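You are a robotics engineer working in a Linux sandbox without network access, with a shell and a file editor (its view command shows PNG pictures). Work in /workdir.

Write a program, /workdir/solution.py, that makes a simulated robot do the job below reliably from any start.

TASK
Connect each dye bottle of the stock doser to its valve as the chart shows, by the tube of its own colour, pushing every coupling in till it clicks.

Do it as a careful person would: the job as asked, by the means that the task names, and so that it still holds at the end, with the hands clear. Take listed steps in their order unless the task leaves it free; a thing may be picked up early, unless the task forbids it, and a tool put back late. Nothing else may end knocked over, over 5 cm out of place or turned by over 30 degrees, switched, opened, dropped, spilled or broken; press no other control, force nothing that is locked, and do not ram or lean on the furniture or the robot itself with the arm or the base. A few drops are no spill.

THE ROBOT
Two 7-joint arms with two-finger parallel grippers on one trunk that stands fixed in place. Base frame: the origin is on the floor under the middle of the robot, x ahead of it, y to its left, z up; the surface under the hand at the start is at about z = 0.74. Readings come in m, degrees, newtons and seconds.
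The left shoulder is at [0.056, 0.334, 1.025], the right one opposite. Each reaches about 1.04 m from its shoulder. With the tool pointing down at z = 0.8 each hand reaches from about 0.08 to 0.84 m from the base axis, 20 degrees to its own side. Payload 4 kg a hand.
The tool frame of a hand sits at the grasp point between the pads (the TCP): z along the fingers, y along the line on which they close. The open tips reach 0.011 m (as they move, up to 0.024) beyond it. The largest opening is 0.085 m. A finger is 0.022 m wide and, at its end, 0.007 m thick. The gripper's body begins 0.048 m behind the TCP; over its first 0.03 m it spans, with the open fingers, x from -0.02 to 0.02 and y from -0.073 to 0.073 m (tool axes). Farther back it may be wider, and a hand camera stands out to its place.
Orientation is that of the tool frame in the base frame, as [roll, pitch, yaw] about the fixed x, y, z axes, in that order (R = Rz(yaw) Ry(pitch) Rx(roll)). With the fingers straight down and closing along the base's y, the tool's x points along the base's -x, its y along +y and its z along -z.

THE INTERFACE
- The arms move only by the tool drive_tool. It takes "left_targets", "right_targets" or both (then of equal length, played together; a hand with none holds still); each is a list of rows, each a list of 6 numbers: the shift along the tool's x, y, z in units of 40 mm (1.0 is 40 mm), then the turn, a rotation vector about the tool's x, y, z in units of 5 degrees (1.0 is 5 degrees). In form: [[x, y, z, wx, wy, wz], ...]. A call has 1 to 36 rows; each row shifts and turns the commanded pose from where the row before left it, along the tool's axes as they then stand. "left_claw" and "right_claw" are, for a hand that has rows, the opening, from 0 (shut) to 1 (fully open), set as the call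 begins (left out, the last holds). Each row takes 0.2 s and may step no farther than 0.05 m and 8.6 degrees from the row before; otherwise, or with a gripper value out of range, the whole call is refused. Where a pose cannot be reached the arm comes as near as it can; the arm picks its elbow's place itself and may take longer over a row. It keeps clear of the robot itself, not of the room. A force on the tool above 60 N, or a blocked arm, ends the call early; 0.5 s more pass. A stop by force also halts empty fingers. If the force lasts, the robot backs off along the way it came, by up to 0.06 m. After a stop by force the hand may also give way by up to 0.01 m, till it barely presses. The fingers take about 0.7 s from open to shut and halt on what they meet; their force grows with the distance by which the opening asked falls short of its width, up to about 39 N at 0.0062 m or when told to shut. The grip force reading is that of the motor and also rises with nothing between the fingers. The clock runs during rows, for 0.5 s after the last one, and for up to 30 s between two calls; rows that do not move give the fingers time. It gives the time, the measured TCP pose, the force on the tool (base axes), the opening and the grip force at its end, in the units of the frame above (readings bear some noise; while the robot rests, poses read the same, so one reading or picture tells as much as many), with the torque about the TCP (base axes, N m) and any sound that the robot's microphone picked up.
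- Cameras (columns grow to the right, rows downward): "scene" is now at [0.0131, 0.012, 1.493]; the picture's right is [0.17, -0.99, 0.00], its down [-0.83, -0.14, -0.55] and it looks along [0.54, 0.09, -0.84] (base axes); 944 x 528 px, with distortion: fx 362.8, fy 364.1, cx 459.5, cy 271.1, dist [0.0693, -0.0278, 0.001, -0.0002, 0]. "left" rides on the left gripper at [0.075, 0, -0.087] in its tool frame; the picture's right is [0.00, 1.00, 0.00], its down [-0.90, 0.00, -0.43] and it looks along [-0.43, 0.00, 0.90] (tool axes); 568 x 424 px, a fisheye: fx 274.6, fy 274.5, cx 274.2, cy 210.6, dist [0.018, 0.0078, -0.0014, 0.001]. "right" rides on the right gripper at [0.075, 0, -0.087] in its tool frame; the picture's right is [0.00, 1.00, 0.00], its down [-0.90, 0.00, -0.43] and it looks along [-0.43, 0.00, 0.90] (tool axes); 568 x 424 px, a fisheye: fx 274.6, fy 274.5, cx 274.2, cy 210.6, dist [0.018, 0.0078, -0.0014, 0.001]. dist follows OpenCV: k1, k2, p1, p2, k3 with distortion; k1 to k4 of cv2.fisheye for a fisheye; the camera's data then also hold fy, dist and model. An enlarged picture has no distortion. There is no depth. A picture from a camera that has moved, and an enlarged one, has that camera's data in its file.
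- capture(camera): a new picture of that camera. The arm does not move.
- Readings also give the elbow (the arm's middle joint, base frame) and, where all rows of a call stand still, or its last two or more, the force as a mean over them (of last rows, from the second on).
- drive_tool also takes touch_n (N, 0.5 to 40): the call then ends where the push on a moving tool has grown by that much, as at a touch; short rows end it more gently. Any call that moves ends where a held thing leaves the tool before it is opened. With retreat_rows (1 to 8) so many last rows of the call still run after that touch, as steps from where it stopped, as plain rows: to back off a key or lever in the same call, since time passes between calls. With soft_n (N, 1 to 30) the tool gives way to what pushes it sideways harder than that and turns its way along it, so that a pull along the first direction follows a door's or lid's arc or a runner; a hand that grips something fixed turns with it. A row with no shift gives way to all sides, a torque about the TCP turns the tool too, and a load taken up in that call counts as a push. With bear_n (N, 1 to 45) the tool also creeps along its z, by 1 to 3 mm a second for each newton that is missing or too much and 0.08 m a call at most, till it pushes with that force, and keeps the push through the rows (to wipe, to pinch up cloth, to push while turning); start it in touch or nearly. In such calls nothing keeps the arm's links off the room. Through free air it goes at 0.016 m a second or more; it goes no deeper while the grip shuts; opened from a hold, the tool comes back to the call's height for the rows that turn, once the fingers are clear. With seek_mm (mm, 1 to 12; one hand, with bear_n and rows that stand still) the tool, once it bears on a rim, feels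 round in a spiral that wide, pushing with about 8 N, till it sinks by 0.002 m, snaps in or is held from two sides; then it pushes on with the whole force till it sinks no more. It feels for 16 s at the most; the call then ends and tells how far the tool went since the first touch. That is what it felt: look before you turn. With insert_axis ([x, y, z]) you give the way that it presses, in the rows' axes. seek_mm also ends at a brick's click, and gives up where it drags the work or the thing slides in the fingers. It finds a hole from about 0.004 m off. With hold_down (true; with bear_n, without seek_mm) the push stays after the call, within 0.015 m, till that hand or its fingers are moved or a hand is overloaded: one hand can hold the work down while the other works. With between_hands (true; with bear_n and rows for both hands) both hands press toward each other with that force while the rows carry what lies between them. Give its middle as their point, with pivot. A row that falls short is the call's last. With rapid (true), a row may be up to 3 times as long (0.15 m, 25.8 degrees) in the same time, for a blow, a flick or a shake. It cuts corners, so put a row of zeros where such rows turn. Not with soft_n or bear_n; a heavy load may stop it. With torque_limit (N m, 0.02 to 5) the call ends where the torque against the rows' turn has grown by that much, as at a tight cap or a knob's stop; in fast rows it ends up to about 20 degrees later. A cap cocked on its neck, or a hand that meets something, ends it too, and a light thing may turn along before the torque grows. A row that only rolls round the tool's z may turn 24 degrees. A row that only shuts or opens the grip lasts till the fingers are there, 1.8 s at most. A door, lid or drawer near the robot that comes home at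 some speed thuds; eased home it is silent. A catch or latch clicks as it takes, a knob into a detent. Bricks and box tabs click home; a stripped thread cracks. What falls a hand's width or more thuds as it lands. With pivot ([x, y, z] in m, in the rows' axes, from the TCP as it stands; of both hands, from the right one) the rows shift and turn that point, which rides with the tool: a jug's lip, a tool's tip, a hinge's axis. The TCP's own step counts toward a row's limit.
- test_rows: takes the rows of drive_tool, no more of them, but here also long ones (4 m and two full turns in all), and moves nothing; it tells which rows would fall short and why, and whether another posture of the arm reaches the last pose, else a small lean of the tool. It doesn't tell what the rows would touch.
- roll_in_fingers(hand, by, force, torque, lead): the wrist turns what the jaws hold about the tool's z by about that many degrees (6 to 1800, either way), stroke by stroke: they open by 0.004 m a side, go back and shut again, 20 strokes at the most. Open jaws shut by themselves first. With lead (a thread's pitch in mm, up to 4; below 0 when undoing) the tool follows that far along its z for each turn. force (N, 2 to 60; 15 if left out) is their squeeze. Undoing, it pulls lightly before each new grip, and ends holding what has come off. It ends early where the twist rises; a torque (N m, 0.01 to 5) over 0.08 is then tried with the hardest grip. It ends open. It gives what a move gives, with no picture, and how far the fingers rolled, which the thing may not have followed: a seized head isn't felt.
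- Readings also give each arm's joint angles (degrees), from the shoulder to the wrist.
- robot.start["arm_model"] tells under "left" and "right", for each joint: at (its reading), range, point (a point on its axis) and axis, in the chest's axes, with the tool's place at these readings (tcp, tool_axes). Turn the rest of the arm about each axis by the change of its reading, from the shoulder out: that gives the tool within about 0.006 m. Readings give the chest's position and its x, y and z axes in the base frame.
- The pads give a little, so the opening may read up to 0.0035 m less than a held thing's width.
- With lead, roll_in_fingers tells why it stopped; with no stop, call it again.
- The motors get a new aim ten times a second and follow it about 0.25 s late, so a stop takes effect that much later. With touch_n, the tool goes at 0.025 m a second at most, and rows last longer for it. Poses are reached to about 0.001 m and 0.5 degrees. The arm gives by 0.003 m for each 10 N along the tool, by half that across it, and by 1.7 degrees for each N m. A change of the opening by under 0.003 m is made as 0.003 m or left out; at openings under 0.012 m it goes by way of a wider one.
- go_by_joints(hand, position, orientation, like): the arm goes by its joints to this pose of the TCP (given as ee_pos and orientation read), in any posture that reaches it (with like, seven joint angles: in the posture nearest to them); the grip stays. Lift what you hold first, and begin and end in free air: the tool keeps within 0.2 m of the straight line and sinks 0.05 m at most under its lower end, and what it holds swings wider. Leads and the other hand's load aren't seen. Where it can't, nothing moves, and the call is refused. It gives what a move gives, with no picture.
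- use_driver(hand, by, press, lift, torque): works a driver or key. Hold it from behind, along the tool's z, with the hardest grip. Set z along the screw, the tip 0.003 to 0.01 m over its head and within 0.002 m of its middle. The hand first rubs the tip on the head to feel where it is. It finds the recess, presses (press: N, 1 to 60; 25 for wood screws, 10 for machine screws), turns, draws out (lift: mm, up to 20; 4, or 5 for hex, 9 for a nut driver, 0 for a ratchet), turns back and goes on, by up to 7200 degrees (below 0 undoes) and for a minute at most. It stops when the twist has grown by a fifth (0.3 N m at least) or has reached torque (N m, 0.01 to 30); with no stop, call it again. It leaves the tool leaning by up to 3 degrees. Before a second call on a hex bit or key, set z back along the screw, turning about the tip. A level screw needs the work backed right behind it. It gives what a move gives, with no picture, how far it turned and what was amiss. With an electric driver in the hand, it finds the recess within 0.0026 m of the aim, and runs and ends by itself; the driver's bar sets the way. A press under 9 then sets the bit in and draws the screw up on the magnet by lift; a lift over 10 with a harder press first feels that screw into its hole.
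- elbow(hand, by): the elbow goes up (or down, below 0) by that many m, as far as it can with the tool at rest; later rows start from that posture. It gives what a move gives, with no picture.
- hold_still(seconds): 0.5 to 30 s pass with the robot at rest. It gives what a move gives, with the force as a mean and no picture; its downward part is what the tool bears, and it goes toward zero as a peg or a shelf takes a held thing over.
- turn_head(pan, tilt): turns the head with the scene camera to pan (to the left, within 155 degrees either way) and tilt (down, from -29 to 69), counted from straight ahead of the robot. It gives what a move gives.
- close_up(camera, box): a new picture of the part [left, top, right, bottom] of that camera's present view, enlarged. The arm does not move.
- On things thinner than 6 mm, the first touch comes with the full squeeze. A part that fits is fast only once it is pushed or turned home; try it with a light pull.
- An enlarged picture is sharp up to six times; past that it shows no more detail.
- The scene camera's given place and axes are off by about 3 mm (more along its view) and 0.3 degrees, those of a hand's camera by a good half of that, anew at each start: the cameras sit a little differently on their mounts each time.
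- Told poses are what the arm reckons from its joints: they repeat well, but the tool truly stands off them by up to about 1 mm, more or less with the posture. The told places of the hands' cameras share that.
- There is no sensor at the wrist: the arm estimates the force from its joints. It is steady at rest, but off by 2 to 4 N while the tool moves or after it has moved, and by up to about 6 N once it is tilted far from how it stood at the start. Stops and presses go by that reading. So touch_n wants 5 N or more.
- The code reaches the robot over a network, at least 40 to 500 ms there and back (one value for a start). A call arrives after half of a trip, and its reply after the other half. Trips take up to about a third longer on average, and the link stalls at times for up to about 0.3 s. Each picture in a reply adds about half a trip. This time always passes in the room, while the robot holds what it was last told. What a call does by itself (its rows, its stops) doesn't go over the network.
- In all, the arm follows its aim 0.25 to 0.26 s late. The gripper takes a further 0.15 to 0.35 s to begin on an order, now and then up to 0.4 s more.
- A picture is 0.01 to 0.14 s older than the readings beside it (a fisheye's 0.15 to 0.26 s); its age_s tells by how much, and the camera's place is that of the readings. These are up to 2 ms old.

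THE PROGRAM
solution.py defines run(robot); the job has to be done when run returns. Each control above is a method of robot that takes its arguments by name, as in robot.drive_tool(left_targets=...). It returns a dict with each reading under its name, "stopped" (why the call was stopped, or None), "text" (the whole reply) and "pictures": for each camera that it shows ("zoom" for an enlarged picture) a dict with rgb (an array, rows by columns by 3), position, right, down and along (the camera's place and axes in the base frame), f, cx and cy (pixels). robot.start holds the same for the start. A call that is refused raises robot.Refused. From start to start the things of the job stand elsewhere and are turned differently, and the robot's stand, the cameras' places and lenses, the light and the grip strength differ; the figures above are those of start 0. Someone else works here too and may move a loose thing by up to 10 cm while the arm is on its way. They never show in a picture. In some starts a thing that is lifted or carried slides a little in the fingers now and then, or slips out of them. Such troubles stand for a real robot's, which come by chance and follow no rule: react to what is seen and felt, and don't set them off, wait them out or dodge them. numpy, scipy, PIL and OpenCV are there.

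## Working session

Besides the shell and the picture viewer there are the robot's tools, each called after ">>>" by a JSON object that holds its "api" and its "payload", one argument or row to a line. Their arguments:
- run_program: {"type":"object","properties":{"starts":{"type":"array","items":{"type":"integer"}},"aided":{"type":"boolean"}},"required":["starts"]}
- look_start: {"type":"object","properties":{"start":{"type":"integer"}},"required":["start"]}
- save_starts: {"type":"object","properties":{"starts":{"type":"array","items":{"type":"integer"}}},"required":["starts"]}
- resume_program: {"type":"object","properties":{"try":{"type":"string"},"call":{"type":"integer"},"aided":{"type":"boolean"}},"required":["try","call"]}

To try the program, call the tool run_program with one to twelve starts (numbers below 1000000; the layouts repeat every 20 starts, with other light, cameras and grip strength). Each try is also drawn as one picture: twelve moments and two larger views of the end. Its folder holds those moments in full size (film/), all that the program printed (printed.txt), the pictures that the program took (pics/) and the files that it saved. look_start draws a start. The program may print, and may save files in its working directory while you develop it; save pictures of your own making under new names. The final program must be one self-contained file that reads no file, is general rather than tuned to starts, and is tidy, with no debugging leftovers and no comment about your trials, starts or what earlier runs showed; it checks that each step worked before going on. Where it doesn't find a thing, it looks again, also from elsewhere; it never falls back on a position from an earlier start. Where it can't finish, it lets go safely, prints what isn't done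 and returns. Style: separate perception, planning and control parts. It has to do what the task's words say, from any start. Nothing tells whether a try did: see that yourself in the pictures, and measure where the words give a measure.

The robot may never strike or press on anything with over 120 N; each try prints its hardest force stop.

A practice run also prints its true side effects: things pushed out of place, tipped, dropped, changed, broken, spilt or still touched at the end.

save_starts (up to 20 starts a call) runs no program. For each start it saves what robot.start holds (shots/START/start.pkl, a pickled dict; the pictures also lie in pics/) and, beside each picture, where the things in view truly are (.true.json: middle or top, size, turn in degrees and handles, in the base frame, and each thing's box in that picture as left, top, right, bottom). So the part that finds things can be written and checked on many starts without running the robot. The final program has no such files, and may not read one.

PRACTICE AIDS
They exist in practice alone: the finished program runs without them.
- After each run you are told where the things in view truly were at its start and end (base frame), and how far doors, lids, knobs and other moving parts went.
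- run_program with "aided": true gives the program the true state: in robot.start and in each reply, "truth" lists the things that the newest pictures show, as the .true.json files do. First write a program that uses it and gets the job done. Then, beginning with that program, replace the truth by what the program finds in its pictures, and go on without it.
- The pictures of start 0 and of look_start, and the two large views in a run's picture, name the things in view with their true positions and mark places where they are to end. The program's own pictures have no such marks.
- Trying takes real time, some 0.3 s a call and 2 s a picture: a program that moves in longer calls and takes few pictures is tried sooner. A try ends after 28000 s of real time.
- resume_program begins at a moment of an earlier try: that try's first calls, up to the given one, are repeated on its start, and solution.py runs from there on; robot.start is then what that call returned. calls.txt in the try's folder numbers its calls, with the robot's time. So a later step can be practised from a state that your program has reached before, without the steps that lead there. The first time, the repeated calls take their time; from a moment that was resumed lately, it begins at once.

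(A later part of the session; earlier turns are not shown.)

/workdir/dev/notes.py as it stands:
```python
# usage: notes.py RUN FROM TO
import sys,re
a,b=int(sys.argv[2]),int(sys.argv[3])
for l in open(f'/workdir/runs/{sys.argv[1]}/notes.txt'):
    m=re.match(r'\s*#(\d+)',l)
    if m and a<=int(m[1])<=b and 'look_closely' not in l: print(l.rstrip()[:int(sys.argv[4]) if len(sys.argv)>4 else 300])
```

>>> {"api": "run_program", "payload": {
  "starts": [201,202,204,205,207,209,210,211,214,215,218,219],
  "aided": true
}}

```text
start 201: the program ran to its end; ended at 1086 s after 506 calls; force stops 0; side effects: none; picture: runs/027_start201/film.png
truly, at the start (base frame, m): red dosing tube middle [0.294, 0.117, 0.746]; red coupling middle [0.265, 0.274, 0.748], turned -128.0 degrees; red coupling middle [0.3, 0.276, 0.748], turned -134.0 degrees; yellow dosing tube middle [0.281, 0.122, 0.743]; yellow coupling middle [0.371, 0.009, 0.748], turned 13.0 degrees; yellow coupling middle [0.327, -0.043, 0.748], turned -141.0 degrees; blue dosing tube middle [0.528, 0.113, 0.743]; blue coupling middle [0.467, 0.259, 0.748], turned -175.0 degrees; blue coupling middle [0.5, 0.269, 0.748], turned -173.0 degrees; black dosing tube middle [0.411, 0.093, 0.743]; black coupling middle [0.413, -0.066, 0.748], turned -43.0 degrees; black coupling middle [0.38, -0.063, 0.748], turned 176.0 degrees; stock doser middle [0.62, 0.011, 0.812], turned -84.0 degrees; tube chart middle [0.865, 0.036, 0.873], turned -82.0 degrees
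truly, at the end (base frame, m): red dosing tube middle [0.448, 0.027, 0.759]; red coupling middle [0.555, 0.219, 0.773], turned 110.0 degrees; red coupling middle [0.578, -0.151, 0.773], turned 96.0 degrees; yellow dosing tube middle [0.464, 0.017, 0.761]; yellow coupling middle [0.572, -0.055, 0.773], turned -84.0 degrees; yellow coupling middle [0.558, 0.167, 0.773], turned 92.0 degrees; blue dosing tube middle [0.48, -0.03, 0.761]; blue coupling middle [0.561, 0.116, 0.773], turned -87.0 degrees; blue coupling middle [0.581, -0.198, 0.773], turned -87.0 degrees; black dosing tube middle [0.438, -0.026, 0.752]; black coupling middle [0.575, -0.103, 0.773], turned -83.0 degrees; black coupling middle [0.565, 0.064, 0.773], turned -76.0 degrees
All four tubes are connected.

start 202: the program ran to its end; ended at 740 s after 402 calls; force stops 0; side effects: none; picture: runs/027_start202/film.png
truly, at the start (base frame, m): red dosing tube middle [0.324, -0.084, 0.745]; red coupling middle [0.325, 0.072, 0.748], turned -72.0 degrees; red coupling middle [0.346, 0.073, 0.748], turned 146.0 degrees; yellow dosing tube middle [0.299, -0.106, 0.744]; yellow coupling middle [0.401, -0.227, 0.748], turned 42.0 degrees; yellow coupling middle [0.353, -0.259, 0.748], turned 44.0 degrees; blue dosing tube middle [0.421, -0.089, 0.744]; blue coupling middle [0.407, 0.072, 0.748], turned -84.0 degrees; blue coupling middle [0.445, 0.064, 0.748], turned 171.0 degrees; black dosing tube middle [0.42, -0.102, 0.746]; black coupling middle [0.497, -0.239, 0.748], turned -170.0 degrees; black coupling middle [0.453, -0.26, 0.748], turned -176.0 degrees; stock doser middle [0.643, -0.193, 0.812], turned -77.0 degrees
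truly, at the end (base frame, m): red dosing tube middle [0.47, -0.206, 0.774]; red coupling middle [0.617, -0.363, 0.773], turned 102.0 degrees; red coupling middle [0.54, -0.001, 0.773], turned 103.0 degrees; yellow dosing tube middle [0.473, -0.211, 0.765]; yellow coupling middle [0.597, -0.269, 0.773], turned -73.0 degrees; yellow coupling middle [0.55, -0.052, 0.773], turned -74.0 degrees; blue dosing tube middle [0.484, -0.263, 0.772]; blue coupling middle [0.628, -0.41, 0.773], turned 102.0 degrees; blue coupling middle [0.561, -0.102, 0.773], turned 102.0 degrees; black dosing tube middle [0.445, -0.276, 0.755]; black coupling middle [0.572, -0.153, 0.773], turned -76.0 degrees; black coupling middle [0.608, -0.316, 0.773], turned -74.0 degrees; stock doser middle [0.646, -0.193, 0.812], turned -78.0 degrees
All four tubes are connected.

start 204: the program ran to its end; ended at 943 s after 459 calls; force stops 0; side effects: none; picture: runs/027_start204/film.png
truly, at the start (base frame, m): red dosing tube middle [0.315, 0.026, 0.743]; red coupling middle [0.302, 0.184, 0.748], turned 75.0 degrees; red coupling middle [0.326, 0.183, 0.748], turned 133.0 degrees; yellow dosing tube middle [0.366, 0.054, 0.743]; yellow coupling middle [0.394, -0.102, 0.748], turned -19.0 degrees; yellow coupling middle [0.36, -0.104, 0.748], turned -105.0 degrees; blue dosing tube middle [0.442, 0.069, 0.75]; blue coupling middle [0.416, 0.224, 0.748], turned -168.0 degrees; blue coupling middle [0.468, 0.225, 0.749], turned 175.0 degrees; black dosing tube middle [0.436, 0.068, 0.744]; black coupling middle [0.488, -0.085, 0.749], turned -35.0 degrees; black coupling middle [0.446, -0.088, 0.748], turned 176.0 degrees; stock doser middle [0.651, -0.047, 0.812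], turned -75.0 degrees
truly, at the end (base frame, m): red dosing tube middle [0.477, -0.063, 0.767]; red coupling middle [0.632, -0.218, 0.773], turned 107.0 degrees; red coupling middle [0.539, 0.14, 0.773], turned 105.0 degrees; yellow dosing tube middle [0.453, -0.08, 0.755]; yellow coupling middle [0.552, 0.09, 0.773], turned 102.0 degrees; yellow coupling middle [0.608, -0.126, 0.773], turned 99.0 degrees; blue dosing tube middle [0.486, -0.143, 0.764]; blue coupling middle [0.644, -0.265, 0.773], turned 104.0 degrees; blue coupling middle [0.565, 0.04, 0.773], turned 104.0 degrees; black dosing tube middle [0.451, -0.112, 0.754]; black coupling middle [0.578, -0.01, 0.773], turned -12.0 degrees; black coupling middle [0.62, -0.172, 0.773], turned -73.0 degrees
All four tubes are connected.

start 205: the program ran to its end; ended at 674 s after 333 calls; force stops 0; side effects: none; picture: runs/027_start205/film.png
truly, at the start (base frame, m): red dosing tube middle [0.272, 0.039, 0.743]; red coupling middle [0.249, 0.196, 0.748], turned 79.0 degrees; red coupling middle [0.283, 0.198, 0.748], turned 73.0 degrees; yellow dosing tube middle [0.346, 0.097, 0.743]; yellow coupling middle [0.355, -0.061, 0.748], turned 109.0 degrees; yellow coupling middle [0.321, -0.06, 0.748], turned -100.0 degrees; blue dosing tube middle [0.373, 0.113, 0.743]; blue coupling middle [0.356, 0.271, 0.748], turned -122.0 degrees; blue coupling middle [0.39, 0.271, 0.748], turned 65.0 degrees; black dosing tube middle [0.404, 0.105, 0.743]; black coupling middle [0.427, -0.052, 0.748], turned -56.0 degrees; black coupling middle [0.393, -0.053, 0.748], turned 26.0 degrees; stock doser middle [0.564, 0.069, 0.812], turned -92.0 degrees
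truly, at the end (base frame, m): red dosing tube middle [0.289, 0.269, 0.69]; red coupling middle [0.232, 0.272, 0.464], turned -90.0 degrees; red coupling middle [0.509, 0.282, 0.773], turned -97.0 degrees; yellow dosing tube middle [0.398, 0.09, 0.761]; yellow coupling middle [0.499, 0.007, 0.773], turned 80.0 degrees; yellow coupling middle [0.507, 0.229, 0.773], turned -86.0 degrees; blue dosing tube middle [0.399, 0.024, 0.76]; blue coupling middle [0.494, -0.137, 0.773], turned 110.0 degrees; blue coupling middle [0.505, 0.177, 0.773], turned 88.0 degrees; black dosing tube middle [0.366, 0.052, 0.756]; black coupling middle [0.497, -0.041, 0.773], turned 71.0 degrees; black coupling middle [0.502, 0.126, 0.773], turned 86.0 degrees
Not done: the red tube at its valve.

start 207: the program ran to its end; ended at 797 s after 415 calls; force stops 0; side effects: none; picture: runs/027_start207/film.png
truly, at the start (base frame, m): red dosing tube middle [0.251, -0.048, 0.745]; red coupling middle [0.253, 0.11, 0.748], turned 10.0 degrees; red coupling middle [0.277, 0.108, 0.748], turned -39.0 degrees; yellow dosing tube middle [0.341, -0.062, 0.745]; yellow coupling middle [0.351, -0.22, 0.748], turned 62.0 degrees; yellow coupling middle [0.319, -0.219, 0.748], turned 61.0 degrees; blue dosing tube middle [0.373, -0.036, 0.744]; blue coupling middle [0.357, 0.121, 0.748], turned -127.0 degrees; blue coupling middle [0.39, 0.122, 0.748], turned 111.0 degrees; black dosing tube middle [0.328, -0.088, 0.748]; black coupling middle [0.436, -0.206, 0.748], turned 44.0 degrees; black coupling middle [0.406, -0.224, 0.748], turned 37.0 degrees; stock doser middle [0.578, -0.123, 0.812], turned -96.0 degrees; tube chart middle [0.855, -0.211, 0.873], turned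 -94.0 degrees
truly, at the end (base frame, m): red dosing tube middle [0.409, -0.1, 0.768]; red coupling middle [0.539, 0.093, 0.773], turned -95.0 degrees; red coupling middle [0.498, -0.276, 0.773], turned -97.0 degrees; yellow dosing tube middle [0.403, -0.094, 0.763]; yellow coupling middle [0.509, -0.18, 0.773], turned -91.0 degrees; yellow coupling middle [0.533, 0.041, 0.773], turned -91.0 degrees; blue dosing tube middle [0.413, -0.146, 0.765]; blue coupling middle [0.493, -0.323, 0.773], turned 84.0 degrees; blue coupling middle [0.526, -0.01, 0.773], turned -95.0 degrees; black dosing tube middle [0.4, -0.146, 0.765]; black coupling middle [0.503, -0.228, 0.773], turned 83.0 degrees; black coupling middle [0.522, -0.062, 0.773], turned 84.0 degrees
All four tubes are connected.

start 209: the program ran to its end; ended at 770 s after 383 calls; force stops 0; side effects: none; picture: runs/027_start209/film.png
truly, at the start (base frame, m): red dosing tube middle [0.376, -0.032, 0.745]; red coupling middle [0.302, 0.115, 0.748], turned 27.0 degrees; red coupling middle [0.348, 0.12, 0.748], turned 5.0 degrees; yellow dosing tube middle [0.403, -0.061, 0.746]; yellow coupling middle [0.379, -0.218, 0.748], turned 136.0 degrees; yellow coupling middle [0.334, -0.204, 0.748], turned 134.0 degrees; blue dosing tube middle [0.429, -0.045, 0.746]; blue coupling middle [0.417, 0.114, 0.748], turned -123.0 degrees; blue coupling middle [0.443, 0.111, 0.748], turned -172.0 degrees; black dosing tube middle [0.446, -0.032, 0.744]; black coupling middle [0.49, -0.185, 0.748], turned -83.0 degrees; black coupling middle [0.454, -0.191, 0.748], turned 134.0 degrees; stock doser middle [0.65, -0.103, 0.812], turned -82.0 degrees
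truly, at the end (base frame, m): red dosing tube middle [0.501, -0.12, 0.769]; red coupling middle [0.563, 0.098, 0.773], turned -84.0 degrees; red coupling middle [0.61, -0.27, 0.773], turned -83.0 degrees; yellow dosing tube middle [0.491, -0.106, 0.77]; yellow coupling middle [0.598, -0.175, 0.773], turned 95.0 degrees; yellow coupling middle [0.57, 0.046, 0.773], turned 95.0 degrees; blue dosing tube middle [0.499, -0.163, 0.767]; blue coupling middle [0.616, -0.317, 0.773], turned -83.0 degrees; blue coupling middle [0.576, -0.005, 0.773], turned 97.0 degrees; black dosing tube middle [0.5, -0.112, 0.756]; black coupling middle [0.604, -0.222, 0.773], turned -75.0 degrees; black coupling middle [0.583, -0.057, 0.773], turned -78.0 degrees
All four tubes are connected.

start 210: the program ran to its end; ended at 1090 s after 519 calls; force stops 0; side effects: none; picture: runs/027_start210/film.png
truly, at the start (base frame, m): red dosing tube middle [0.276, -0.033, 0.743]; red coupling middle [0.258, 0.123, 0.748], turned -2.0 degrees; red coupling middle [0.276, 0.125, 0.748], turned 9.0 degrees; yellow dosing tube middle [0.263, -0.046, 0.743]; yellow coupling middle [0.306, -0.199, 0.748], turned -9.0 degrees; yellow coupling middle [0.272, -0.205, 0.748], turned -93.0 degrees; blue dosing tube middle [0.404, -0.036, 0.75]; blue coupling middle [0.373, 0.118, 0.748], turned -164.0 degrees; blue coupling middle [0.413, 0.121, 0.75], turned -177.0 degrees; black dosing tube middle [0.362, -0.043, 0.745]; black coupling middle [0.489, -0.142, 0.748], turned 154.0 degrees; black coupling middle [0.433, -0.188, 0.748], turned 174.0 degrees; stock doser middle [0.62, -0.121, 0.812], turned -98.0 degrees
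truly, at the end (base frame, m): red dosing tube middle [0.469, -0.079, 0.763]; red coupling middle [0.537, -0.271, 0.773], turned 80.0 degrees; red coupling middle [0.592, 0.095, 0.773], turned -99.0 degrees; yellow dosing tube middle [0.476, -0.077, 0.764]; yellow coupling middle [0.552, -0.176, 0.773], turned -89.0 degrees; yellow coupling middle [0.585, 0.044, 0.773], turned 81.0 degrees; blue dosing tube middle [0.457, -0.145, 0.771]; blue coupling middle [0.53, -0.318, 0.773], turned 79.0 degrees; blue coupling middle [0.578, -0.007, 0.773], turned -98.0 degrees; black dosing tube middle [0.436, -0.11, 0.757]; black coupling middle [0.545, -0.224, 0.773], turned 29.0 degrees; black coupling middle [0.57, -0.058, 0.773], turned 78.0 degrees
All four tubes are connected.

start 211: the program ran to its end; ended at 763 s after 378 calls; force stops 0; side effects: none; picture: runs/027_start211/film.png
truly, at the start (base frame, m): red dosing tube middle [0.272, 0.079, 0.743]; red coupling middle [0.253, 0.242, 0.749], turned 86.0 degrees; red coupling middle [0.286, 0.229, 0.748], turned -177.0 degrees; yellow dosing tube middle [0.304, 0.084, 0.745]; yellow coupling middle [0.357, -0.066, 0.749], turned -64.0 degrees; yellow coupling middle [0.334, -0.07, 0.748], turned 111.0 degrees; blue dosing tube middle [0.373, 0.113, 0.743]; blue coupling middle [0.356, 0.271, 0.748], turned 128.0 degrees; blue coupling middle [0.39, 0.271, 0.748], turned 64.0 degrees; black dosing tube middle [0.418, 0.131, 0.743]; black coupling middle [0.435, -0.027, 0.748], turned -33.0 degrees; black coupling middle [0.401, -0.027, 0.748], turned -137.0 degrees; stock doser middle [0.622, 0.025, 0.812], turned -92.0 degrees
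truly, at the end (base frame, m): red dosing tube middle [0.443, 0.053, 0.758]; red coupling middle [0.572, 0.237, 0.773], turned 83.0 degrees; red coupling middle [0.554, -0.133, 0.773], turned 88.0 degrees; yellow dosing tube middle [0.464, 0.033, 0.763]; yellow coupling middle [0.559, -0.037, 0.773], turned -77.0 degrees; yellow coupling middle [0.57, 0.185, 0.773], turned 87.0 degrees; blue dosing tube middle [0.463, -0.014, 0.758]; blue coupling middle [0.551, -0.181, 0.773], turned 87.0 degrees; blue coupling middle [0.567, 0.134, 0.773], turned 87.0 degrees; black dosing tube middle [0.426, 0.013, 0.753]; black coupling middle [0.556, -0.085, 0.773], turned 82.0 degrees; black coupling middle [0.565, 0.082, 0.773], turned 83.0 degrees
All four tubes are connected.

start 214: the program ran to its end; ended at 814 s after 395 calls; force stops 0; side effects: none; picture: runs/027_start214/film.png
truly, at the start (base frame, m): red dosing tube middle [0.269, -0.03, 0.748]; red coupling middle [0.246, 0.125, 0.748], turned 27.0 degrees; red coupling middle [0.28, 0.126, 0.749], turned 13.0 degrees; yellow dosing tube middle [0.235, -0.015, 0.742]; yellow coupling middle [0.314, -0.152, 0.748], turned 22.0 degrees; yellow coupling middle [0.282, -0.166, 0.748], turned 22.0 degrees; blue dosing tube middle [0.373, 0.013, 0.743]; blue coupling middle [0.356, 0.171, 0.748], turned 128.0 degrees; blue coupling middle [0.39, 0.171, 0.748], turned 64.0 degrees; black dosing tube middle [0.462, -0.004, 0.743]; black coupling middle [0.438, -0.161, 0.748], turned -65.0 degrees; black coupling middle [0.405, -0.153, 0.748], turned -137.0 degrees; stock doser middle [0.598, -0.078, 0.812], turned -85.0 degrees
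truly, at the end (base frame, m): red dosing tube middle [0.469, -0.083, 0.773]; red coupling middle [0.552, -0.245, 0.773], turned 95.0 degrees; red coupling middle [0.515, 0.124, 0.773], turned 97.0 degrees; yellow dosing tube middle [0.465, -0.081, 0.769]; yellow coupling middle [0.542, -0.149, 0.773], turned 94.0 degrees; yellow coupling middle [0.52, 0.072, 0.773], turned 95.0 degrees; blue dosing tube middle [0.472, -0.123, 0.767]; blue coupling middle [0.557, -0.292, 0.773], turned 96.0 degrees; blue coupling middle [0.526, 0.021, 0.773], turned 95.0 degrees; black dosing tube middle [0.405, -0.12, 0.752]; black coupling middle [0.548, -0.197, 0.773], turned 58.0 degrees; black coupling middle [0.531, -0.031, 0.773], turned 89.0 degrees
All four tubes are connected.

start 215: the program ran to its end; ended at 1155 s after 565 calls; force stops 0; side effects: none; picture: runs/027_start215/film.png
truly, at the start (base frame, m): red dosing tube middle [0.378, -0.05, 0.743]; red coupling middle [0.365, 0.12, 0.748], turned -146.0 degrees; red coupling middle [0.441, 0.089, 0.748], turned 159.0 degrees; yellow dosing tube middle [0.387, -0.057, 0.746]; yellow coupling middle [0.446, -0.206, 0.748], turned 178.0 degrees; yellow coupling middle [0.405, -0.214, 0.748], turned 168.0 degrees; blue dosing tube middle [0.551, -0.032, 0.745]; blue coupling middle [0.618, 0.102, 0.748], turned -125.0 degrees; blue coupling middle [0.591, 0.125, 0.749], turned 24.0 degrees; black dosing tube middle [0.518, -0.019, 0.743]; black coupling middle [0.535, -0.177, 0.748], turned -65.0 degrees; black coupling middle [0.501, -0.177, 0.748], turned -132.0 degrees
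truly, at the end (base frame, m): red dosing tube middle [0.552, -0.082, 0.769]; red coupling middle [0.667, -0.263, 0.773], turned 93.0 degrees; red coupling middle [0.642, 0.106, 0.773], turned 94.0 degrees; yellow dosing tube middle [0.552, -0.107, 0.772]; yellow coupling middle [0.661, -0.168, 0.773], turned -44.0 degrees; yellow coupling middle [0.646, 0.055, 0.773], turned 94.0 degrees; blue dosing tube middle [0.551, -0.157, 0.771]; blue coupling middle [0.649, 0.003, 0.773], turned 93.0 degrees; blue coupling middle [0.67, -0.311, 0.773], turned 93.0 degrees; black dosing tube middle [0.526, -0.141, 0.758]; black coupling middle [0.663, -0.216, 0.773], turned -64.0 degrees; black coupling middle [0.653, -0.049, 0.773], turned 91.0 degrees
All four tubes are connected.

start 218: the program ran to its end; ended at 740 s after 406 calls; force stops 0; side effects: none; picture: runs/027_start218/film.png
truly, at the start (base frame, m): red dosing tube middle [0.359, -0.116, 0.743]; red coupling middle [0.348, 0.043, 0.748], turned 71.0 degrees; red coupling middle [0.382, 0.041, 0.748], turned 64.0 degrees; yellow dosing tube middle [0.473, -0.06, 0.746]; yellow coupling middle [0.443, -0.215, 0.748], turned 24.0 degrees; yellow coupling middle [0.411, -0.206, 0.748], turned 10.0 degrees; blue dosing tube middle [0.471, -0.038, 0.744]; blue coupling middle [0.445, 0.108, 0.748], turned 2.0 degrees; blue coupling middle [0.481, 0.128, 0.748], turned -114.0 degrees; black dosing tube middle [0.57, -0.041, 0.745]; black coupling middle [0.574, -0.2, 0.75], turned 106.0 degrees; black coupling middle [0.53, -0.191, 0.749], turned -6.0 degrees; stock doser middle [0.71, -0.127, 0.812], turned -75.0 degrees
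truly, at the end (base frame, m): red dosing tube middle [0.527, -0.149, 0.764]; red coupling middle [0.596, 0.06, 0.773], turned -102.0 degrees; red coupling middle [0.689, -0.299, 0.773], turned 105.0 degrees; yellow dosing tube middle [0.527, -0.125, 0.757]; yellow coupling middle [0.665, -0.206, 0.773], turned -72.0 degrees; yellow coupling middle [0.609, 0.01, 0.773], turned -72.0 degrees; blue dosing tube middle [0.535, -0.221, 0.764]; blue coupling middle [0.701, -0.345, 0.773], turned -95.0 degrees; blue coupling middle [0.622, -0.04, 0.773], turned -79.0 degrees; black dosing tube middle [0.531, -0.203, 0.755]; black coupling middle [0.635, -0.091, 0.773], turned 110.0 degrees; black coupling middle [0.677, -0.252, 0.773], turned -77.0 degrees
All four tubes are connected.

start 219: the program ran to its end; ended at 976 s after 462 calls; force stops 0; side effects: none; picture: runs/027_start219/film.png
truly, at the start (base frame, m): red dosing tube middle [0.419, -0.006, 0.745]; red coupling middle [0.431, 0.151, 0.748], turned -94.0 degrees; red coupling middle [0.452, 0.149, 0.748], turned -111.0 degrees; yellow dosing tube middle [0.438, -0.008, 0.744]; yellow coupling middle [0.481, -0.16, 0.748], turned -165.0 degrees; yellow coupling middle [0.464, -0.164, 0.748], turned 51.0 degrees; blue dosing tube middle [0.526, 0.015, 0.744]; blue coupling middle [0.506, 0.171, 0.748], turned 98.0 degrees; blue coupling middle [0.541, 0.175, 0.748], turned -123.0 degrees; black dosing tube middle [0.564, -0.002, 0.744]; black coupling middle [0.586, -0.163, 0.749], turned -50.0 degrees; black coupling middle [0.56, -0.156, 0.748], turned 129.0 degrees; stock doser middle [0.752, -0.039, 0.812], turned -94.0 degrees
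truly, at the end (base frame, m): red dosing tube middle [0.589, -0.013, 0.768]; red coupling middle [0.678, -0.195, 0.773], turned -96.0 degrees; red coupling middle [0.704, 0.174, 0.773], turned -102.0 degrees; yellow dosing tube middle [0.591, -0.018, 0.76]; yellow coupling middle [0.684, -0.1, 0.773], turned 82.0 degrees; yellow coupling middle [0.701, 0.122, 0.773], turned 85.0 degrees; blue dosing tube middle [0.581, -0.045, 0.771]; blue coupling middle [0.674, -0.243, 0.773], turned 84.0 degrees; blue coupling middle [0.697, 0.071, 0.773], turned 83.0 degrees; black dosing tube middle [0.553, -0.046, 0.751]; black coupling middle [0.681, -0.148, 0.773], turned 84.0 degrees; black coupling middle [0.693, 0.019, 0.773], turned 82.0 degrees
All four tubes are connected.
```

```bash
cd /workdir; python dev/brief.py '027_*'; cat /tmp/s2/log.txt; python dev/notes.py 027_start205 290 340 240
```

```text
== 027_start201 t=1086 | 1#16 blaV r-96 p23 | 2#59 blaB r-89 p18 | 3#101 clearblu l106 pin1.5 !left arm was stopped: stopped in !left arm was stopped: stopped in laid | 4#127 yelV r-70 p18 | 5#166 yelB l-90 SEEK DOSER5 DOSER10 p21NOCLICK !yellow did not go home !yellow did not go home laid | 6#217 yelB l-23 !there is no room for at yellow t | 7#232 drawyel l3 tube2.1 !did not shut cleanly on yellow t !did not shut cleanly on yellow t | 8#252 yelB l-23 pin4.9 laid | 9#275 yelB l13 tube2.1 laid | 10#298 yelB l44 p24 | 11#339 bluB l96 body1.3 p22 | 12#383 bluV r-244 body1.4 SEEK p19 | 13#422 redV l70 p24 | 14#465 redB l108 p20
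    All four tubes are connected.
== 027_start202 t=739 | 1#17 blaB r-73 SEEK p22 | 2#53 blaV r-69 p23 | 3#94 yelV r-61 pin1.5 laid | 4#117 yelV r-62 p21 | 5#156 yelB r-71 p23 | 6#199 bluB l88 p24 | 7#247 bluV r-266 p17 | 8#288 redB l92 pin1.5 laid | 9#311 redB l88 p23 | 10#360 redV r-244 p24
    All four tubes are connected.
== 027_start204 t=943 | 1#17 blaB r-78 p26 | 2#59 blaV r-75 p26 | 3#101 yelV r-84 !there is no room for at yellow t | 4#116 yelV r-84 tube2.4 laid | 5#139 yelV r-78 p24 | 6#179 yelB r-52 pin3.0 laid | 7#202 yelB r-45 body2.0 p25 | 8#245 bluB l81 body2.2 laid | 9#268 bluB l88 p19 | 10#310 bluV r-254 p20 | 11#352 redV r92 pin2.0 laid | 12#377 redB l92 p22 | 13#419 redV r96~ p25
    All four tubes are connected.
== 027_start205 t=653 | 1#16 blaV r-87 p24 | 2#56 blaB l-76 p28 | 3#95 yelV r-94 p23 | 4#138 yelB l-87 p19 | 5#177 bluB l88 p18 | 6#217 bluV l88 p19 | 7#259 redB l94 pin1.9 laid | 8#282 redB l93 p24 <s9: 7+0> | 9#333 fetchred NONE
    Not done: the red tube at its valve.
== 027_start207 t=796 | 1#16 blaV r-48 p16 | 2#54 blaB r-62 pin1.5 laid | 3#77 blaB r-68 p24 | 4#119 yelV r-104 pin2.3 laid | 5#142 yelV r-94 p25 | 6#184 yelB r-82 p21 | 7#225 bluB l88 p26 | 8#268 bluV r89 p25 | 9#311 redV r103 pin1.9 laid | 10#335 redV r96 p17 | 11#374 redB l101 body1.3 p21
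    All four tubes are connected.
== 027_start209 t=769 | 1#17 blaV r-82 p24 | 2#59 blaB r-68 p23 | 3#100 yelV r-108 p20 | 4#143 yelB r-112 p24 | 5#184 bluB l88 p19 | 6#227 bluV r-266 body1.2 p17 | 7#274 redV l106(via) tube2.1 laid | 8#298 redV r83 body1.4 p28 | 9#339 redB r102 p22
    All four tubes are connected.
== 027_start210 t=1090 | 1#17 blaV r-43 p19 | 2#57 blaB r-46 p28 | 3#98 yelV r-78 p24 | 4#140 yelB r-89~ p25 | 5#183 bluB l89 body1.2 p25 | 6#228 clearred l62 !there is no room for at red tube | 7#243 clearred l62 !there is no room for at red tube | 8#258 clearred l62 !there is no room for at red tube | 9#273 bluV r83 !there is no room for at blue tub | 10#288 clearred l62 tube5.7 laid | 11#311 bluV r81 pin1.7 laid | 12#335 bluV r72 p21 | 13#377 redV r77~ p22 | 14#417 redB l102 p23NOCLICK | #465 HOLD p3NOCLICK | #483 HOLD p5NOCLICK | #501 HOLD p18
    All four tubes are connected.
== 027_start211 t=762 | 1#17 blaV r-88 p23 | 2#60 blaB r-86 p23 | 3#100 yelV r-75 pin1.9 laid | 4#123 yelV r-76 p25 | 5#166 yelB l-74 p24 | 6#211 bluB l89 SEEK p24 | 7#253 bluV l86 SEEK p25 | 8#296 redV l98 body2.8 SEEK p24 | 9#334 redB l105 SEEK p24
    All four tubes are connected.
== 027_start214 t=813 | 1#16 blaV r-104 p22 | 2#56 blaB r-91 p22 | 3#96 yelV r-66 p23 | 4#136 yelB r-82~ p19 | 5#178 bluB l88 p24 | 6#221 bluV r87 p23 | 7#264 redV l137(via) laid | 8#289 redV r20 !there is no room for at red tube | 9#304 redV r-160 p19 | 10#344 redB l-20 !there is no room for at red tube | 11#359 redB l-20 body4.4 SEEK p18
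    All four tubes are connected.
== 027_start215 t=1154 | 1#16 blaV r-89 p26 | 2#58 blaB r-93 p22 | 3#101 clearblu l57 tube2.1 laid | 4#124 yelV r-74 p25 | 5#166 yelB r-88 p19 | 6#207 bluB l71 pin1.6 laid | 7#230 bluB l69 p23 | 8#273 bluV r-263 p24 | 9#318 redV r12 p24 | 10#359 redB l60 !there is no room for at red tube | 11#374 redB l59 !there is no room for at red tube | 12#389 drawred r45 !there is no room for at red tube | 13#404 redB l59 !there is no room for at red tube | 14#419 redB l60 tube5.9 laid | 15#442 redB l92 pin2.2 !did not shut cleanly on red tube !did not shut cleanly on red tube | 16#462 fetchred r-11 tube2.2 laid | 17#485 drawred r58 tube2.5 laid | 18#518 redB r-224 p23
    All four tubes are connected.
== 027_start218 t=739 | 1#17 blaB r-82 p26 | 2#61 blaV r-93 p25 | 3#105 yelV r-106 pin3.0 laid | 4#128 yelV r-100 pin1.5 laid | 5#151 yelV r-96 p25 | 6#195 yelB r-96 p22 | 7#235 bluB l98 p24 | 8#281 bluV r-268 p23 | 9#324 redV r86 p24 | 10#365 redB l108 p22
    All four tubes are connected.
== 027_start219 t=975 | 1#16 blaV r-84 pin1.7 laid | 2#39 blaV r-86 body1.4 p23 | 3#80 blaB r-87 p24 | 4#122 yelV r-78 pin2.1 laid | 5#145 yelV r-74 p24 | 6#186 yelB l-80~ p26 | 7#229 bluB l87 p24 | 8#273 bluV r-271~ pin1.5 laid | 9#300 bluV r-288~ body1.5 p16 | 10#341 redV r5 !there is no room for at red tube | 11#357 redV r82~ p23 | 12#399 redB r43~(via) body1.5 laid | 13#422 redB l73 p22
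    All four tubes are connected.
0 1 .cc. V0:.... V0s:.... V1:.B.. V2:.... V4:.... V6:.... V7:.... V8:.... V9:....
1 1 c.c. V0:c... V0s:c... V1:cB.. V2:..c. V4:.c.. V6:c... V7:c... V8:ccc. V9:cc..
2 1 ..c. V0:Dc.. V0s:Dc.. V1:D... V2:..D. V4:.D.. V6:D... V7:D... V8:D... V9:D...
3 1 ..c. V0:.... V0s:.... V1:.c.. V2:.... V4:.... V6:.... V7:.... V8:..c. V9:...B
4 1 ccc. V0:c.c. V0s:c.c. V1:ccc. V2:c.c. V4:cc.. V6:cc.. V7:cc.. V8:ccc. V9:cc.B
5 1 .... V0:..c. V0s:..c. V1:..c. V2:c... V4:cc.. V6:.c.. V7:.c.. V8:.c.. V9:.c..
WARNING: Nan, Inf or huge value in QACC at DOF 39. The simulation is unstable. Time = 28.3440.

6 1 ..c. V0:..B. V0s:..cc V1:...c V2:cc.. V4:c.BE! V6:.cD. V7:.c.D V8:.... V9:..cc
7 1 ..c. V0:c... V0s:c... V1:c... V2:..c. V4:.c.. V6:c... V7:c... V8:c... V9:c...
8 1 .cB. V0:.... V0s:.... V1:.... V2:.... V4:..B. V6:.... V7:.... V8:.... V9:....
9 1 .... V0:..B. V0s:.... V1:.cB. V2:c.c. V4:cc.. V6:.c.. V7:.c.. V8:.Bc. V9:.B.B
11 1 .c.. V0:.... V0s:.... V1:.B.. V2:.... V4:.... V6:.c.. V7:.c.. V8:.B.. V9:.B..
10 1 .... V0:.... V0s:.... V1:.... V2:.... V4:.... V6:.... V7:.... V8:.... V9:....
12 1 c... V0:..c. V0s:..c. V1:..c. V2:c... V4:c... V6:.c.. V7:.c.. V8:.c.. V9:.c..
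13 1 D... V0:c.c. V0s:c.c. V1:c.c. V2:c.c. V4:cc.. V6:cc.. V7:cc.. V8:cc.. V9:cc..
14 1 ..c. V0:..B. V0s:..cc V1:...c V2:cB.. V4:c.B. V6:.cB. V7:.c.B V8:...c V9:..cB
15 1 ccc. V0:cBc. V0s:cB.. V1:c... V2:..c. V4:.c.. V6:cB.. V7:cB.. V8:cB.. V9:cB..
17 1 ..BB V0:.c.. V0s:.c.. V1:.... V2:.... V4:.... V6:.c.. V7:.c.. V8:.... V9:...c
18 1 .... V0:cc.. V0s:cc.. V1:c... V2:..c. V4:.c.. V6:cc.. V7:cc.. V8:c... V9:c...
19 1 .... V0:c... V0s:c... V1:c... V2:..c. V4:.c.. V6:c... V7:c... V8:c... V9:c...
0 2 .... V0:.... V0s:.... V1:.... V2:.... V4:.... V6:.... V7:.... V8:.... V9:....
2 2 ..B. V0:.Bc. V0s:.Bc. V1:.ccc V2:.cD. V4:..c. V6:..c. V7:..cc V8:.c.c V9:.cc.
1 2 ..c. V0:c.B. V0s:c.c. V1:c.c. V2:c.c. V4:ccc. V6:cBB. V7:cBB. V8:cB.. V9:cB..
4 2 c.c. V0:.... V0s:.... V1:.... V2:.... V4:.... V6:.... V7:.... V8:.... V9:....
3 2 ..c. V0:c... V0s:c... V1:c... V2:..c. V4:.c.. V6:c... V7:c... V8:c... V9:c...
6 2 c... V0:..B. V0s:..c. V1:.D.. V2:.... V4:.... V6:.... V7:.... V8:.... V9:...c
5 2 D... V0:..c. V0s:..B. V1:.cc. V2:c.c. V4:c... V6:.c.. V7:.c.. V8:.cc. V9:.c.c
8 2 ..c. V0:.... V0s:.... V1:.... V2:.... V4:.... V6:.... V7:...c V8:.... V9:....
7 2 ..c. V0:.... V0s:.... V1:.c.. V2:.... V4:.... V6:.... V7:.... V8:..c. V9:...B
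10 2 .Bc. V0:.... V0s:..c. V1:..cD V2:c... V4:c.B. V6:.cc. V7:.c.c V8:.cc. V9:.cc.
9 2 ..cc V0:.c.. V0s:.c.. V1:.... V2:..c. V4:.c.. V6:...B V7:...c V8:..c. V9:...c
11 2 .cc. V0:.... V0s:.... V1:.... V2:.... V4:.... V6:.... V7:.... V8:.... V9:....
12 2 DD.. V0:.... V0s:.... V1:.... V2:.... V4:.... V6:.... V7:.... V8:.... V9:....
13 2 D... V0:c.c. V0s:c.c. V1:c.c. V2:c.c. V4:cc.. V6:cc.. V7:cc.. V8:cc.. V9:cc..
14 2 ..c. V0:..B. V0s:...c V1:...c V2:cB.. V4:c.B. V6:.cc. V7:.c.B V8:...c V9:..cB
15 2 .cc. V0:..c. V0s:..c. V1:.c.. V2:..B. V4:.... V6:.... V7:.... V8:.cc. V9:.c.B
17 2 .... V0:.... V0s:.... V1:.... V2:.... V4:.... V6:.... V7:.... V8:.... V9:....
18 2 .... V0:.... V0s:.... V1:.... V2:.... V4:.... V6:.... V7:.... V8:.... V9:....
19 2 .... V0:c.c. V0s:c.c. V1:c.c. V2:c.c. V4:cc.. V6:cc.. V7:cc.. V8:cc.. V9:cc..
0 3 .c.. V0:.... V0s:.... V1:.c.. V2:.... V4:.... V6:.... V7:.... V8:..c. V9:...c
1 3 c.c. V0:c.c. V0s:c... V1:c... V2:..c. V4:.c.. V6:c... V7:c... V8:cc.. V9:cc..
2 3 ..c. V0:D.c. V0s:D.c. V1:DDc. V2:.cD. V4:.Dc. V6:D.c. V7:D..c V8:Dc.. V9:Dc..
3 3 .B.. V0:.... V0s:.... V1:.... V2:.... V4:.... V6:.... V7:.... V8:.... V9:....
4 3 .... V0:.... V0s:.... V1:.... V2:.... V4:.... V6:.... V7:.... V8:.... V9:....
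5 3 .... V0:..c. V0s:..c. V1:..c. V2:c.c. V4:c... V6:.c.. V7:.c.. V8:.c.. V9:.c..
#292-293 choose_grasp[left <plug red(0.291,0.211,0.7485,93,0,s1.50) 0.21> 285xG(r8.5,d5.5,l12,r0,o27,c0.00)] -> G(r8.5,d5.5,l12,r0,o27,c0.00)
#293-297 pick[left G(r8.5,d5.5,l12,r0,o27,c0.00)] -> None P(0.2935,0.2074,0.7666,93.2,11.8) w0.0168 g35.9 F[1.7, 0.0, 0.5] t601.1 err(-2.6,0.8,-0.5,tilt90,dip0)
#297-299 carry[left P(0.4350,0.2850,0.7911,-2.5,11.8)] -> None P(0.4357,0.2855,0.7912,-2.7,11.8) w0.0168 g35.8 F[-1.8, -0.1, -0.2] t613.5
#299-301 check_hold[left H(0.3,18.4,11.8) red] -> [pic H(-0.4,18.6,10.8)] geo err(-3.3,0.6,-0.6,tilt91,dip-0) new err(-2.6,0.6,-0.4,tilt91,dip-1) read [0.0007 -1.01]
#302-303 enter[left D(0.5009,0.0723,-2.51) 0.21 H(-0.4,18.6,10.8)] -> True P(0.4721,0.2836,0.7907,-2.6,10.5) w0.0168 g35.8 F[-5.7, -0.6, -2.8] t621.1
  #317 t=634.4 None ['heard: snap']
#303-318 push_home[left H(-0.4,18.6,10.8) 28] -> None n15 peak24 gap-29.0 click
#318-318 leave_in[left 0.21] -> None P(0.4917,0.2830,0.7909,-2.9,10.2) w0.0168 g36.0 F[-2.4, -2.8, -6.1] t635.5
#297-319 plug_in[left <plug red(0.291,0.211,0.7485,93,0,s1.50) 0.21> H(0.3,18.4,11.8)] -> None P(0.4917,0.2830,0.7908,-2.9,10.3) w0.0265 g0.0 F[0.9, 0.4, 0.4] t637.9
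#319-321 withdraw[left] -> None P(0.4011,0.4801,1.0198,44.8,0.2) w0.0853 g0.1 F[-0.1, 0.2, -0.4] t653.1
#321-330 survey[] -> None plugged [-0.2095, -0.1135, -0.0655, 0.054, 0.106, 0.158, 0.21]
#330-333 choose_hand[<fetch red(0.262,0.255,0.7485,9,0,s0.00) None>] -> None
```

```bash
cd /workdir; python dev/notes.py 027_start201 166 217 260; echo; python dev/notes.py 027_start210 417 520 260; cat dev/t_push.py
```

```text
#176-177 choose_grasp[left <plug yellow(0.296,-0.130,0.7485,-90,0,s1.44) 0.158> 330xG(r8.5,d5.5,l12,r0,o27,c0.00)] -> G(r8.5,d5.5,l12,r0,o27,c0.00)
#177-181 pick[left G(r8.5,d5.5,l12,r0,o27,c0.00)] -> None P(0.2967,-0.1235,0.7668,-87.3,11.8) w0.0168 g35.8 F[2.5, -0.5, -0.6] t360.6 err(-3.0,-1.1,0.5,tilt87,dip0)
#181-182 carry[left P(0.4648,0.1536,0.7913,6.3,11.8)] -> None P(0.4658,0.1525,0.7900,6.0,11.7) w0.0168 g35.6 F[0.1, -2.2, 1.4] t378.7
#182-184 check_hold[left H(-0.2,18.7,11.8) yellow] -> [pic H(-1.6,19.0,28.3)] geo err(-2.8,0.2,0.5,tilt87,dip0) new err(-1.9,0.2,-2.8,tilt87,dip17) read [0.0014 16.5]
  #186 t=386.5 stopped in row 12 (left hand): the force on the tool changed by as much as was asked; the commanded pose now lies on the row's line, as far along as the tool got ["stopped in row 12 (left hand): the force on the tool changed by as much as was as
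  #187 t=403.8 None ['the left tool went since the first touch: [0.0011, 0.0018, 0.0065]']
#185-187 enter[left D(0.5567,0.0035,6.25) 0.158 H(-1.6,19.0,28.3)] -> True P(0.4902,0.1571,0.7945,6.3,27.8) w0.0168 g35.6 F[-7.4, 1.1, -1.9] t403.8
  #195 doser truth ([0.622, 0.011, 0.812], -84.0)
  #196 doser truth ([0.623, 0.011, 0.812], -84.0)
  #197 doser truth ([0.624, 0.012, 0.812], -84.0)
  #200 doser truth ([0.625, 0.012, 0.812], -85.0)
  #201 doser truth ([0.628, 0.013, 0.812], -86.0)
  #203 doser truth ([0.629, 0.014, 0.812], -86.0)
  #204 doser truth ([0.63, 0.014, 0.812], -86.0)
#187-206 push_home[left H(-1.6,19.0,28.3) 28] -> None n19 peak21 gap-40.6 NOCLICK
#206-209 comes_out[left H(-1.6,19.0,28.3)] -> True P(0.4578,0.1565,0.7919,6.3,28.8) w0.0165 g36.0 F[0.2, 0.0, -0.1] t436.8
#206-209 leave_in[left 0.158] TROUBLE the yellow coupling did not go home P(0.4578,0.1565,0.7919,6.3,28.8) w0.0165 g36.0 F[0.2, 0.0, -0.1] t436.8
#181-209 plug_in[left <plug yellow(0.296,-0.130,0.7485,-90,0,s1.44) 0.158> H(-0.2,18.7,11.8)] TROUBLE the yellow coupling did not go home P(0.4578,0.1565,0.7919,6.3,28.8) w0.0165 g36.0 F[0.2, 0.0, -0.1] t436.8
#166-209 do[<plug yellow(0.296,-0.130,0.7485,-90,0,s1.44) 0.158> left [P(0.3557,-0.1297,0.8650,-90.0,0.0) P(0.2957,-0.1997,0.8650,-90.0,0.0) P(0.2357,-0.1297,0.8650,-90.0,0.0)] True] TROUBLE the yellow coupling did not go home
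#210-211 carry[left P(0.3600,0.0226,0.7765,6.3,28.3)] -> None P(0.3592,0.0226,0.7769,5.8,28.4) w0.0165 g35.6 F[0.6, -0.9, 2.9] t449.1
  #212 t=450.7 stopped in row 5 (left hand): the force on the tool changed by as much as was asked; the commanded pose now lies on the row's line, as far along as the tool got ["stopped in row 5 (left hand): the force on the tool changed by as much as was aske
#209-213 lay_down[left [0.3767 0.0134 0.7702] [6.252]] -> None P(0.3590,0.0232,0.7726,6.2,28.4) w0.0265 g0.1 F[0.6, 0.0, 0.4] t452.2
#209-213 let_go[left] -> None P(0.3590,0.0232,0.7726,6.2,28.4) w0.0265 g0.1 F[0.6, 0.0, 0.4] t452.2
#213-215 withdraw[left] -> None P(0.3985,0.4808,1.0181,45.1,-0.1) w0.0853 g0.1 F[0.5, -0.3, -0.6] t477.5
#215-216 survey[] -> None plugged [-0.1135, -0.0655, 0.054] red(0.285,0.226,0.7485,79,0,s1.51)L104 red(0.374,0.199,0.7485,67,0,s1.42)L104 yellow(0.403,-0.013,0.7485,-23,0,s1.30)L101 blue(0.458,0.236,0.7485,96,0,s1.38)L49 blue(0.425,0.244,0.7485,124,0,s1.34)L35
#216-217 choose_hand[<plug yellow(0.403,-0.013,0.7485,-23,0,s1.30) 0.158>] -> [left [P(0.4267,0.0424,0.8650,-23.0,0.0) P(0.4677,-0.0402,0.8650,-23.0,0.0) P(0.3798,-0.0680,0.8650,-23.0,0.0)] True]
#217-227 do[<plug yellow(0.403,-0.013,0.7485,-23,0,s1.30) 0.158> left [P(0.4267,0.0424,0.8650,-23.0,0.0) P(0.4677,-0.0402,0.8650,-23.0,0.0) P(0.3798,-0.0680,0.8650,-23.0,0.0)] True] TROUBLE there is no room for the fingers at the yellow tube's end

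#427-428 choose_grasp[left <plug red(0.343,0.102,0.7485,102,0,s1.48) 0.21> 320xG(r8.5,d5.5,l12,r0,o27,c0.00)] -> G(r8.5,d5.5,l12,r0,o27,c0.00)
#428-432 pick[left G(r8.5,d5.5,l12,r0,o27,c0.00)] -> None P(0.3478,0.0934,0.7663,101.7,12.0) w0.0168 g33.3 F[2.0, 1.4, 1.5] t855.9 err(-4.3,0.7,-0.5,tilt91,dip0)
#432-434 carry[left P(0.5068,0.1049,0.7908,-7.0,12.0)] -> None P(0.5070,0.1049,0.7907,-7.3,12.1) w0.0168 g32.6 F[1.6, 1.2, 3.2] t868.0
#434-436 check_hold[left H(-0.4,18.3,12.0) red] -> [pic H(-0.4,18.3,11.6)] geo err(-4.4,-0.6,-0.1,tilt91,dip-0) new err(-4.3,-0.6,0.0,tilt91,dip-1) read [5e-05 -0.415]
#437-438 enter[left D(0.5563,-0.1132,-7.03) 0.21 H(-0.4,18.3,11.6)] -> True P(0.5450,0.0992,0.7907,-6.7,11.3) w0.0168 g32.9 F[0.2, 1.2, -1.1] t874.5
  #450 doser truth ([0.621, -0.121, 0.812], -98.0)
  #452 doser truth ([0.622, -0.121, 0.812], -98.0)
  #453 doser truth ([0.623, -0.121, 0.812], -98.0)
  #454 doser truth ([0.624, -0.121, 0.812], -98.0)
  #456 doser truth ([0.624, -0.122, 0.812], -99.0)
#438-457 push_home[left H(-0.4,18.3,11.6) 28] -> None n19 peak23 gap-38.2 NOCLICK
  #458 t=891.1 stopped in row 7 (left hand): the force on the tool changed by as much as was asked; the commanded pose now lies on the row's line, as far along as the tool got ["stopped in row 7 (left hand): the force on the tool changed by as much as was aske
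#457-458 comes_out[left H(-0.4,18.3,11.6)] -> False P(0.5728,0.0980,0.7906,-7.4,11.2) w0.0168 g32.3 F[0.9, 0.7, 0.4] t891.1
#457-458 leave_in[left 0.21] -> None P(0.5728,0.0980,0.7906,-7.4,11.2) w0.0168 g32.3 F[0.9, 0.7, 0.4] t891.1
#432-459 plug_in[left <plug red(0.343,0.102,0.7485,102,0,s1.48) 0.21> H(-0.4,18.3,12.0)] -> None P(0.5729,0.0980,0.7907,-7.4,11.2) w0.0265 g0.0 F[1.1, 1.7, 1.4] t892.5
#417-459 do[<plug red(0.343,0.102,0.7485,102,0,s1.48) 0.21> left [P(0.2837,0.0897,0.8650,101.5,0.0) P(0.3286,0.1703,0.8650,101.5,0.0) P(0.4013,0.1136,0.8650,101.5,0.0)] True] -> None
#459-461 withdraw[left] -> None P(0.3987,0.4793,1.0203,45.2,0.2) w0.0848 g0.1 F[2.2, -0.1, 2.1] t915.0
#461-462 survey[] -> None plugged [-0.2095, -0.1615, -0.1135, -0.0655, 0.054, 0.106, 0.158, 0.21]
#465-470 hold_doser[right 0.21] -> None P(0.5752,-0.0811,0.8238,-7.1,15.3) w0.0 g26.5 F[-3.5, -6.2, 24.3] t938.5
#471-473 push_home[left H(-3.9,19.3,12.0) 35] -> None n2 peak3 gap-38.4 NOCLICK
  #474 t=943.7 stopped in row 8 (left hand): the force on the tool changed by as much as was asked; the commanded pose now lies on the row's line, as far along as the tool got ["stopped in row 8 (left hand): the force on the tool changed by as much as was aske
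#473-474 comes_out[left H(-3.9,19.3,12.0)] -> False P(0.5689,0.0983,0.7919,-7.3,12.4) w0.0168 g32.8 F[3.2, 0.5, 3.7] t943.7
#473-474 leave_in[left 0.21] -> None P(0.5689,0.0983,0.7919,-7.3,12.4) w0.0168 g32.8 F[3.2, 0.5, 3.7] t943.7
#476-477 let_go[left] -> None P(0.5689,0.0984,0.7919,-7.4,12.3) w0.0265 g0.0 F[2.0, 0.3, 2.7] t950.1
#477-479 withdraw[left] -> None P(0.3989,0.4801,1.0205,45.1,-0.1) w0.0853 g0.1 F[1.5, -0.1, 0.4] t972.5
#462-479 press_home[0.21] -> None
#479-480 survey[] -> None plugged [-0.2095, -0.1615, -0.1135, -0.0655, 0.054, 0.106, 0.158, 0.21]
#483-488 hold_doser[right 0.21] -> None P(0.5754,-0.0813,0.8239,-6.5,15.4) w0.0 g26.8 F[-6.9, -5.2, 25.5] t997.3
#489-491 push_home[left H(-3.9,19.3,12.0) 35] -> None n2 peak5 gap-38.0 NOCLICK
  #492 t=1003.2 stopped in row 8 (left hand): the force on the tool changed by as much as was asked; the commanded pose now lies on the row's line, as far along as the tool got ["stopped in row 8 (left hand): the force on the tool changed by as much as was ask
#491-492 comes_out[left H(-3.9,19.3,12.0)] -> False P(0.5686,0.0988,0.7925,-7.3,12.3) w0.0168 g32.8 F[2.7, 1.7, 4.1] t1003.2
#491-492 leave_in[left 0.21] -> None P(0.5686,0.0988,0.7925,-7.3,12.3) w0.0168 g32.8 F[2.7, 1.7, 4.1] t1003.2
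#494-495 let_go[left] -> None P(0.5684,0.0986,0.7916,-7.3,11.8) w0.0265 g0.1 F[3.0, 1.5, 2.7] t1009.5
#495-497 withdraw[left] -> None P(0.3981,0.4790,1.0203,45.0,0.5) w0.0848 g0.0 F[3.0, -0.9, 0.1] t1032.0
#480-497 press_home[0.21] -> None
#497-498 survey[] -> None plugged [-0.2095, -0.1615, -0.1135, -0.0655, 0.054, 0.106, 0.158, 0.21]
#501-506 hold_doser[right 0.21] -> None P(0.5741,-0.0807,0.8242,-6.9,15.4) w0.0 g26.8 F[-5.0, -5.4, 24.6] t1055.1
  #513 t=1061.4 None ['heard: snap']
#507-513 push_home[left H(-3.9,19.3,12.0) 35] -> None n6 peak18 gap-38.9 click
#513-513 leave_in[left 0.21] -> None P(0.5696,0.0980,0.7933,-6.9,12.1) w0.0168 g32.7 F[-1.3, 0.2, 1.0] t1061.4
#515-516 let_go[left] -> None P(0.5696,0.0980,0.7933,-7.0,12.0) w0.0265 g0.0 F[2.4, 0.6, 2.0] t1068.0
#516-518 withdraw[left] -> None P(0.3983,0.4788,1.0188,45.4,0.2) w0.0853 g0.0 F[2.4, 0.6, 1.2] t1090.4
#498-518 press_home[0.21] -> None
#518-519 survey[] -> None plugged [-0.2095, -0.1615, -0.1135, -0.0655, 0.054, 0.106, 0.158, 0.21]
import pickle,glob,sys,numpy as np
rows=[]
for d in sorted(glob.glob(f'/workdir/runs/{sys.argv[1]}')):
    LOG=[x for x in pickle.load(open(d+'/log.pkl','rb'))[1] if isinstance(x[2],dict)]
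    i=0
    while i<len(LOG):
        if 'pivot' in LOG[i][1]:
            j=i
            while j<len(LOG) and 'pivot' in LOG[j][1]: j+=1
            h='left' if 'left_targets' in LOG[i][1] else 'right'
            P=np.array([LOG[k][2][h+'_ee_pos'] for k in range(i-1,j-1)]); F=-np.array([LOG[k][2][h+'_contact_force'][0] for k in range(i-1,j-1)])
            click=any('snap' in LOG[k][2]['text'] for k in range(i,j))
            adv=np.diff(P[:,0])*1e3; loaded=(F[1:]>14)&(F[:-1]>14)
            n=len(adv)-(1 if click else 0)
            rows.append((adv[:n][loaded[:n]].sum(),d[-7:],i,click,' '.join(f'{f:.0f}' for f in F[1:]),adv.sum()))
            i=j
        else: i+=1
rows.sort(key=lambda r:-r[0])
for r in rows[:26]: print(f'{r[0]:.1f} {r[1]} {r[2]} {r[3]} total {r[5]:.0f}: {r[4]}')
print(len(rows)); 
for r in rows[26:]:
    if not r[3]: print(f'{r[0]:.1f} {r[1]} {r[2]} {r[3]} total {r[5]:.0f}: {r[4]}')
```

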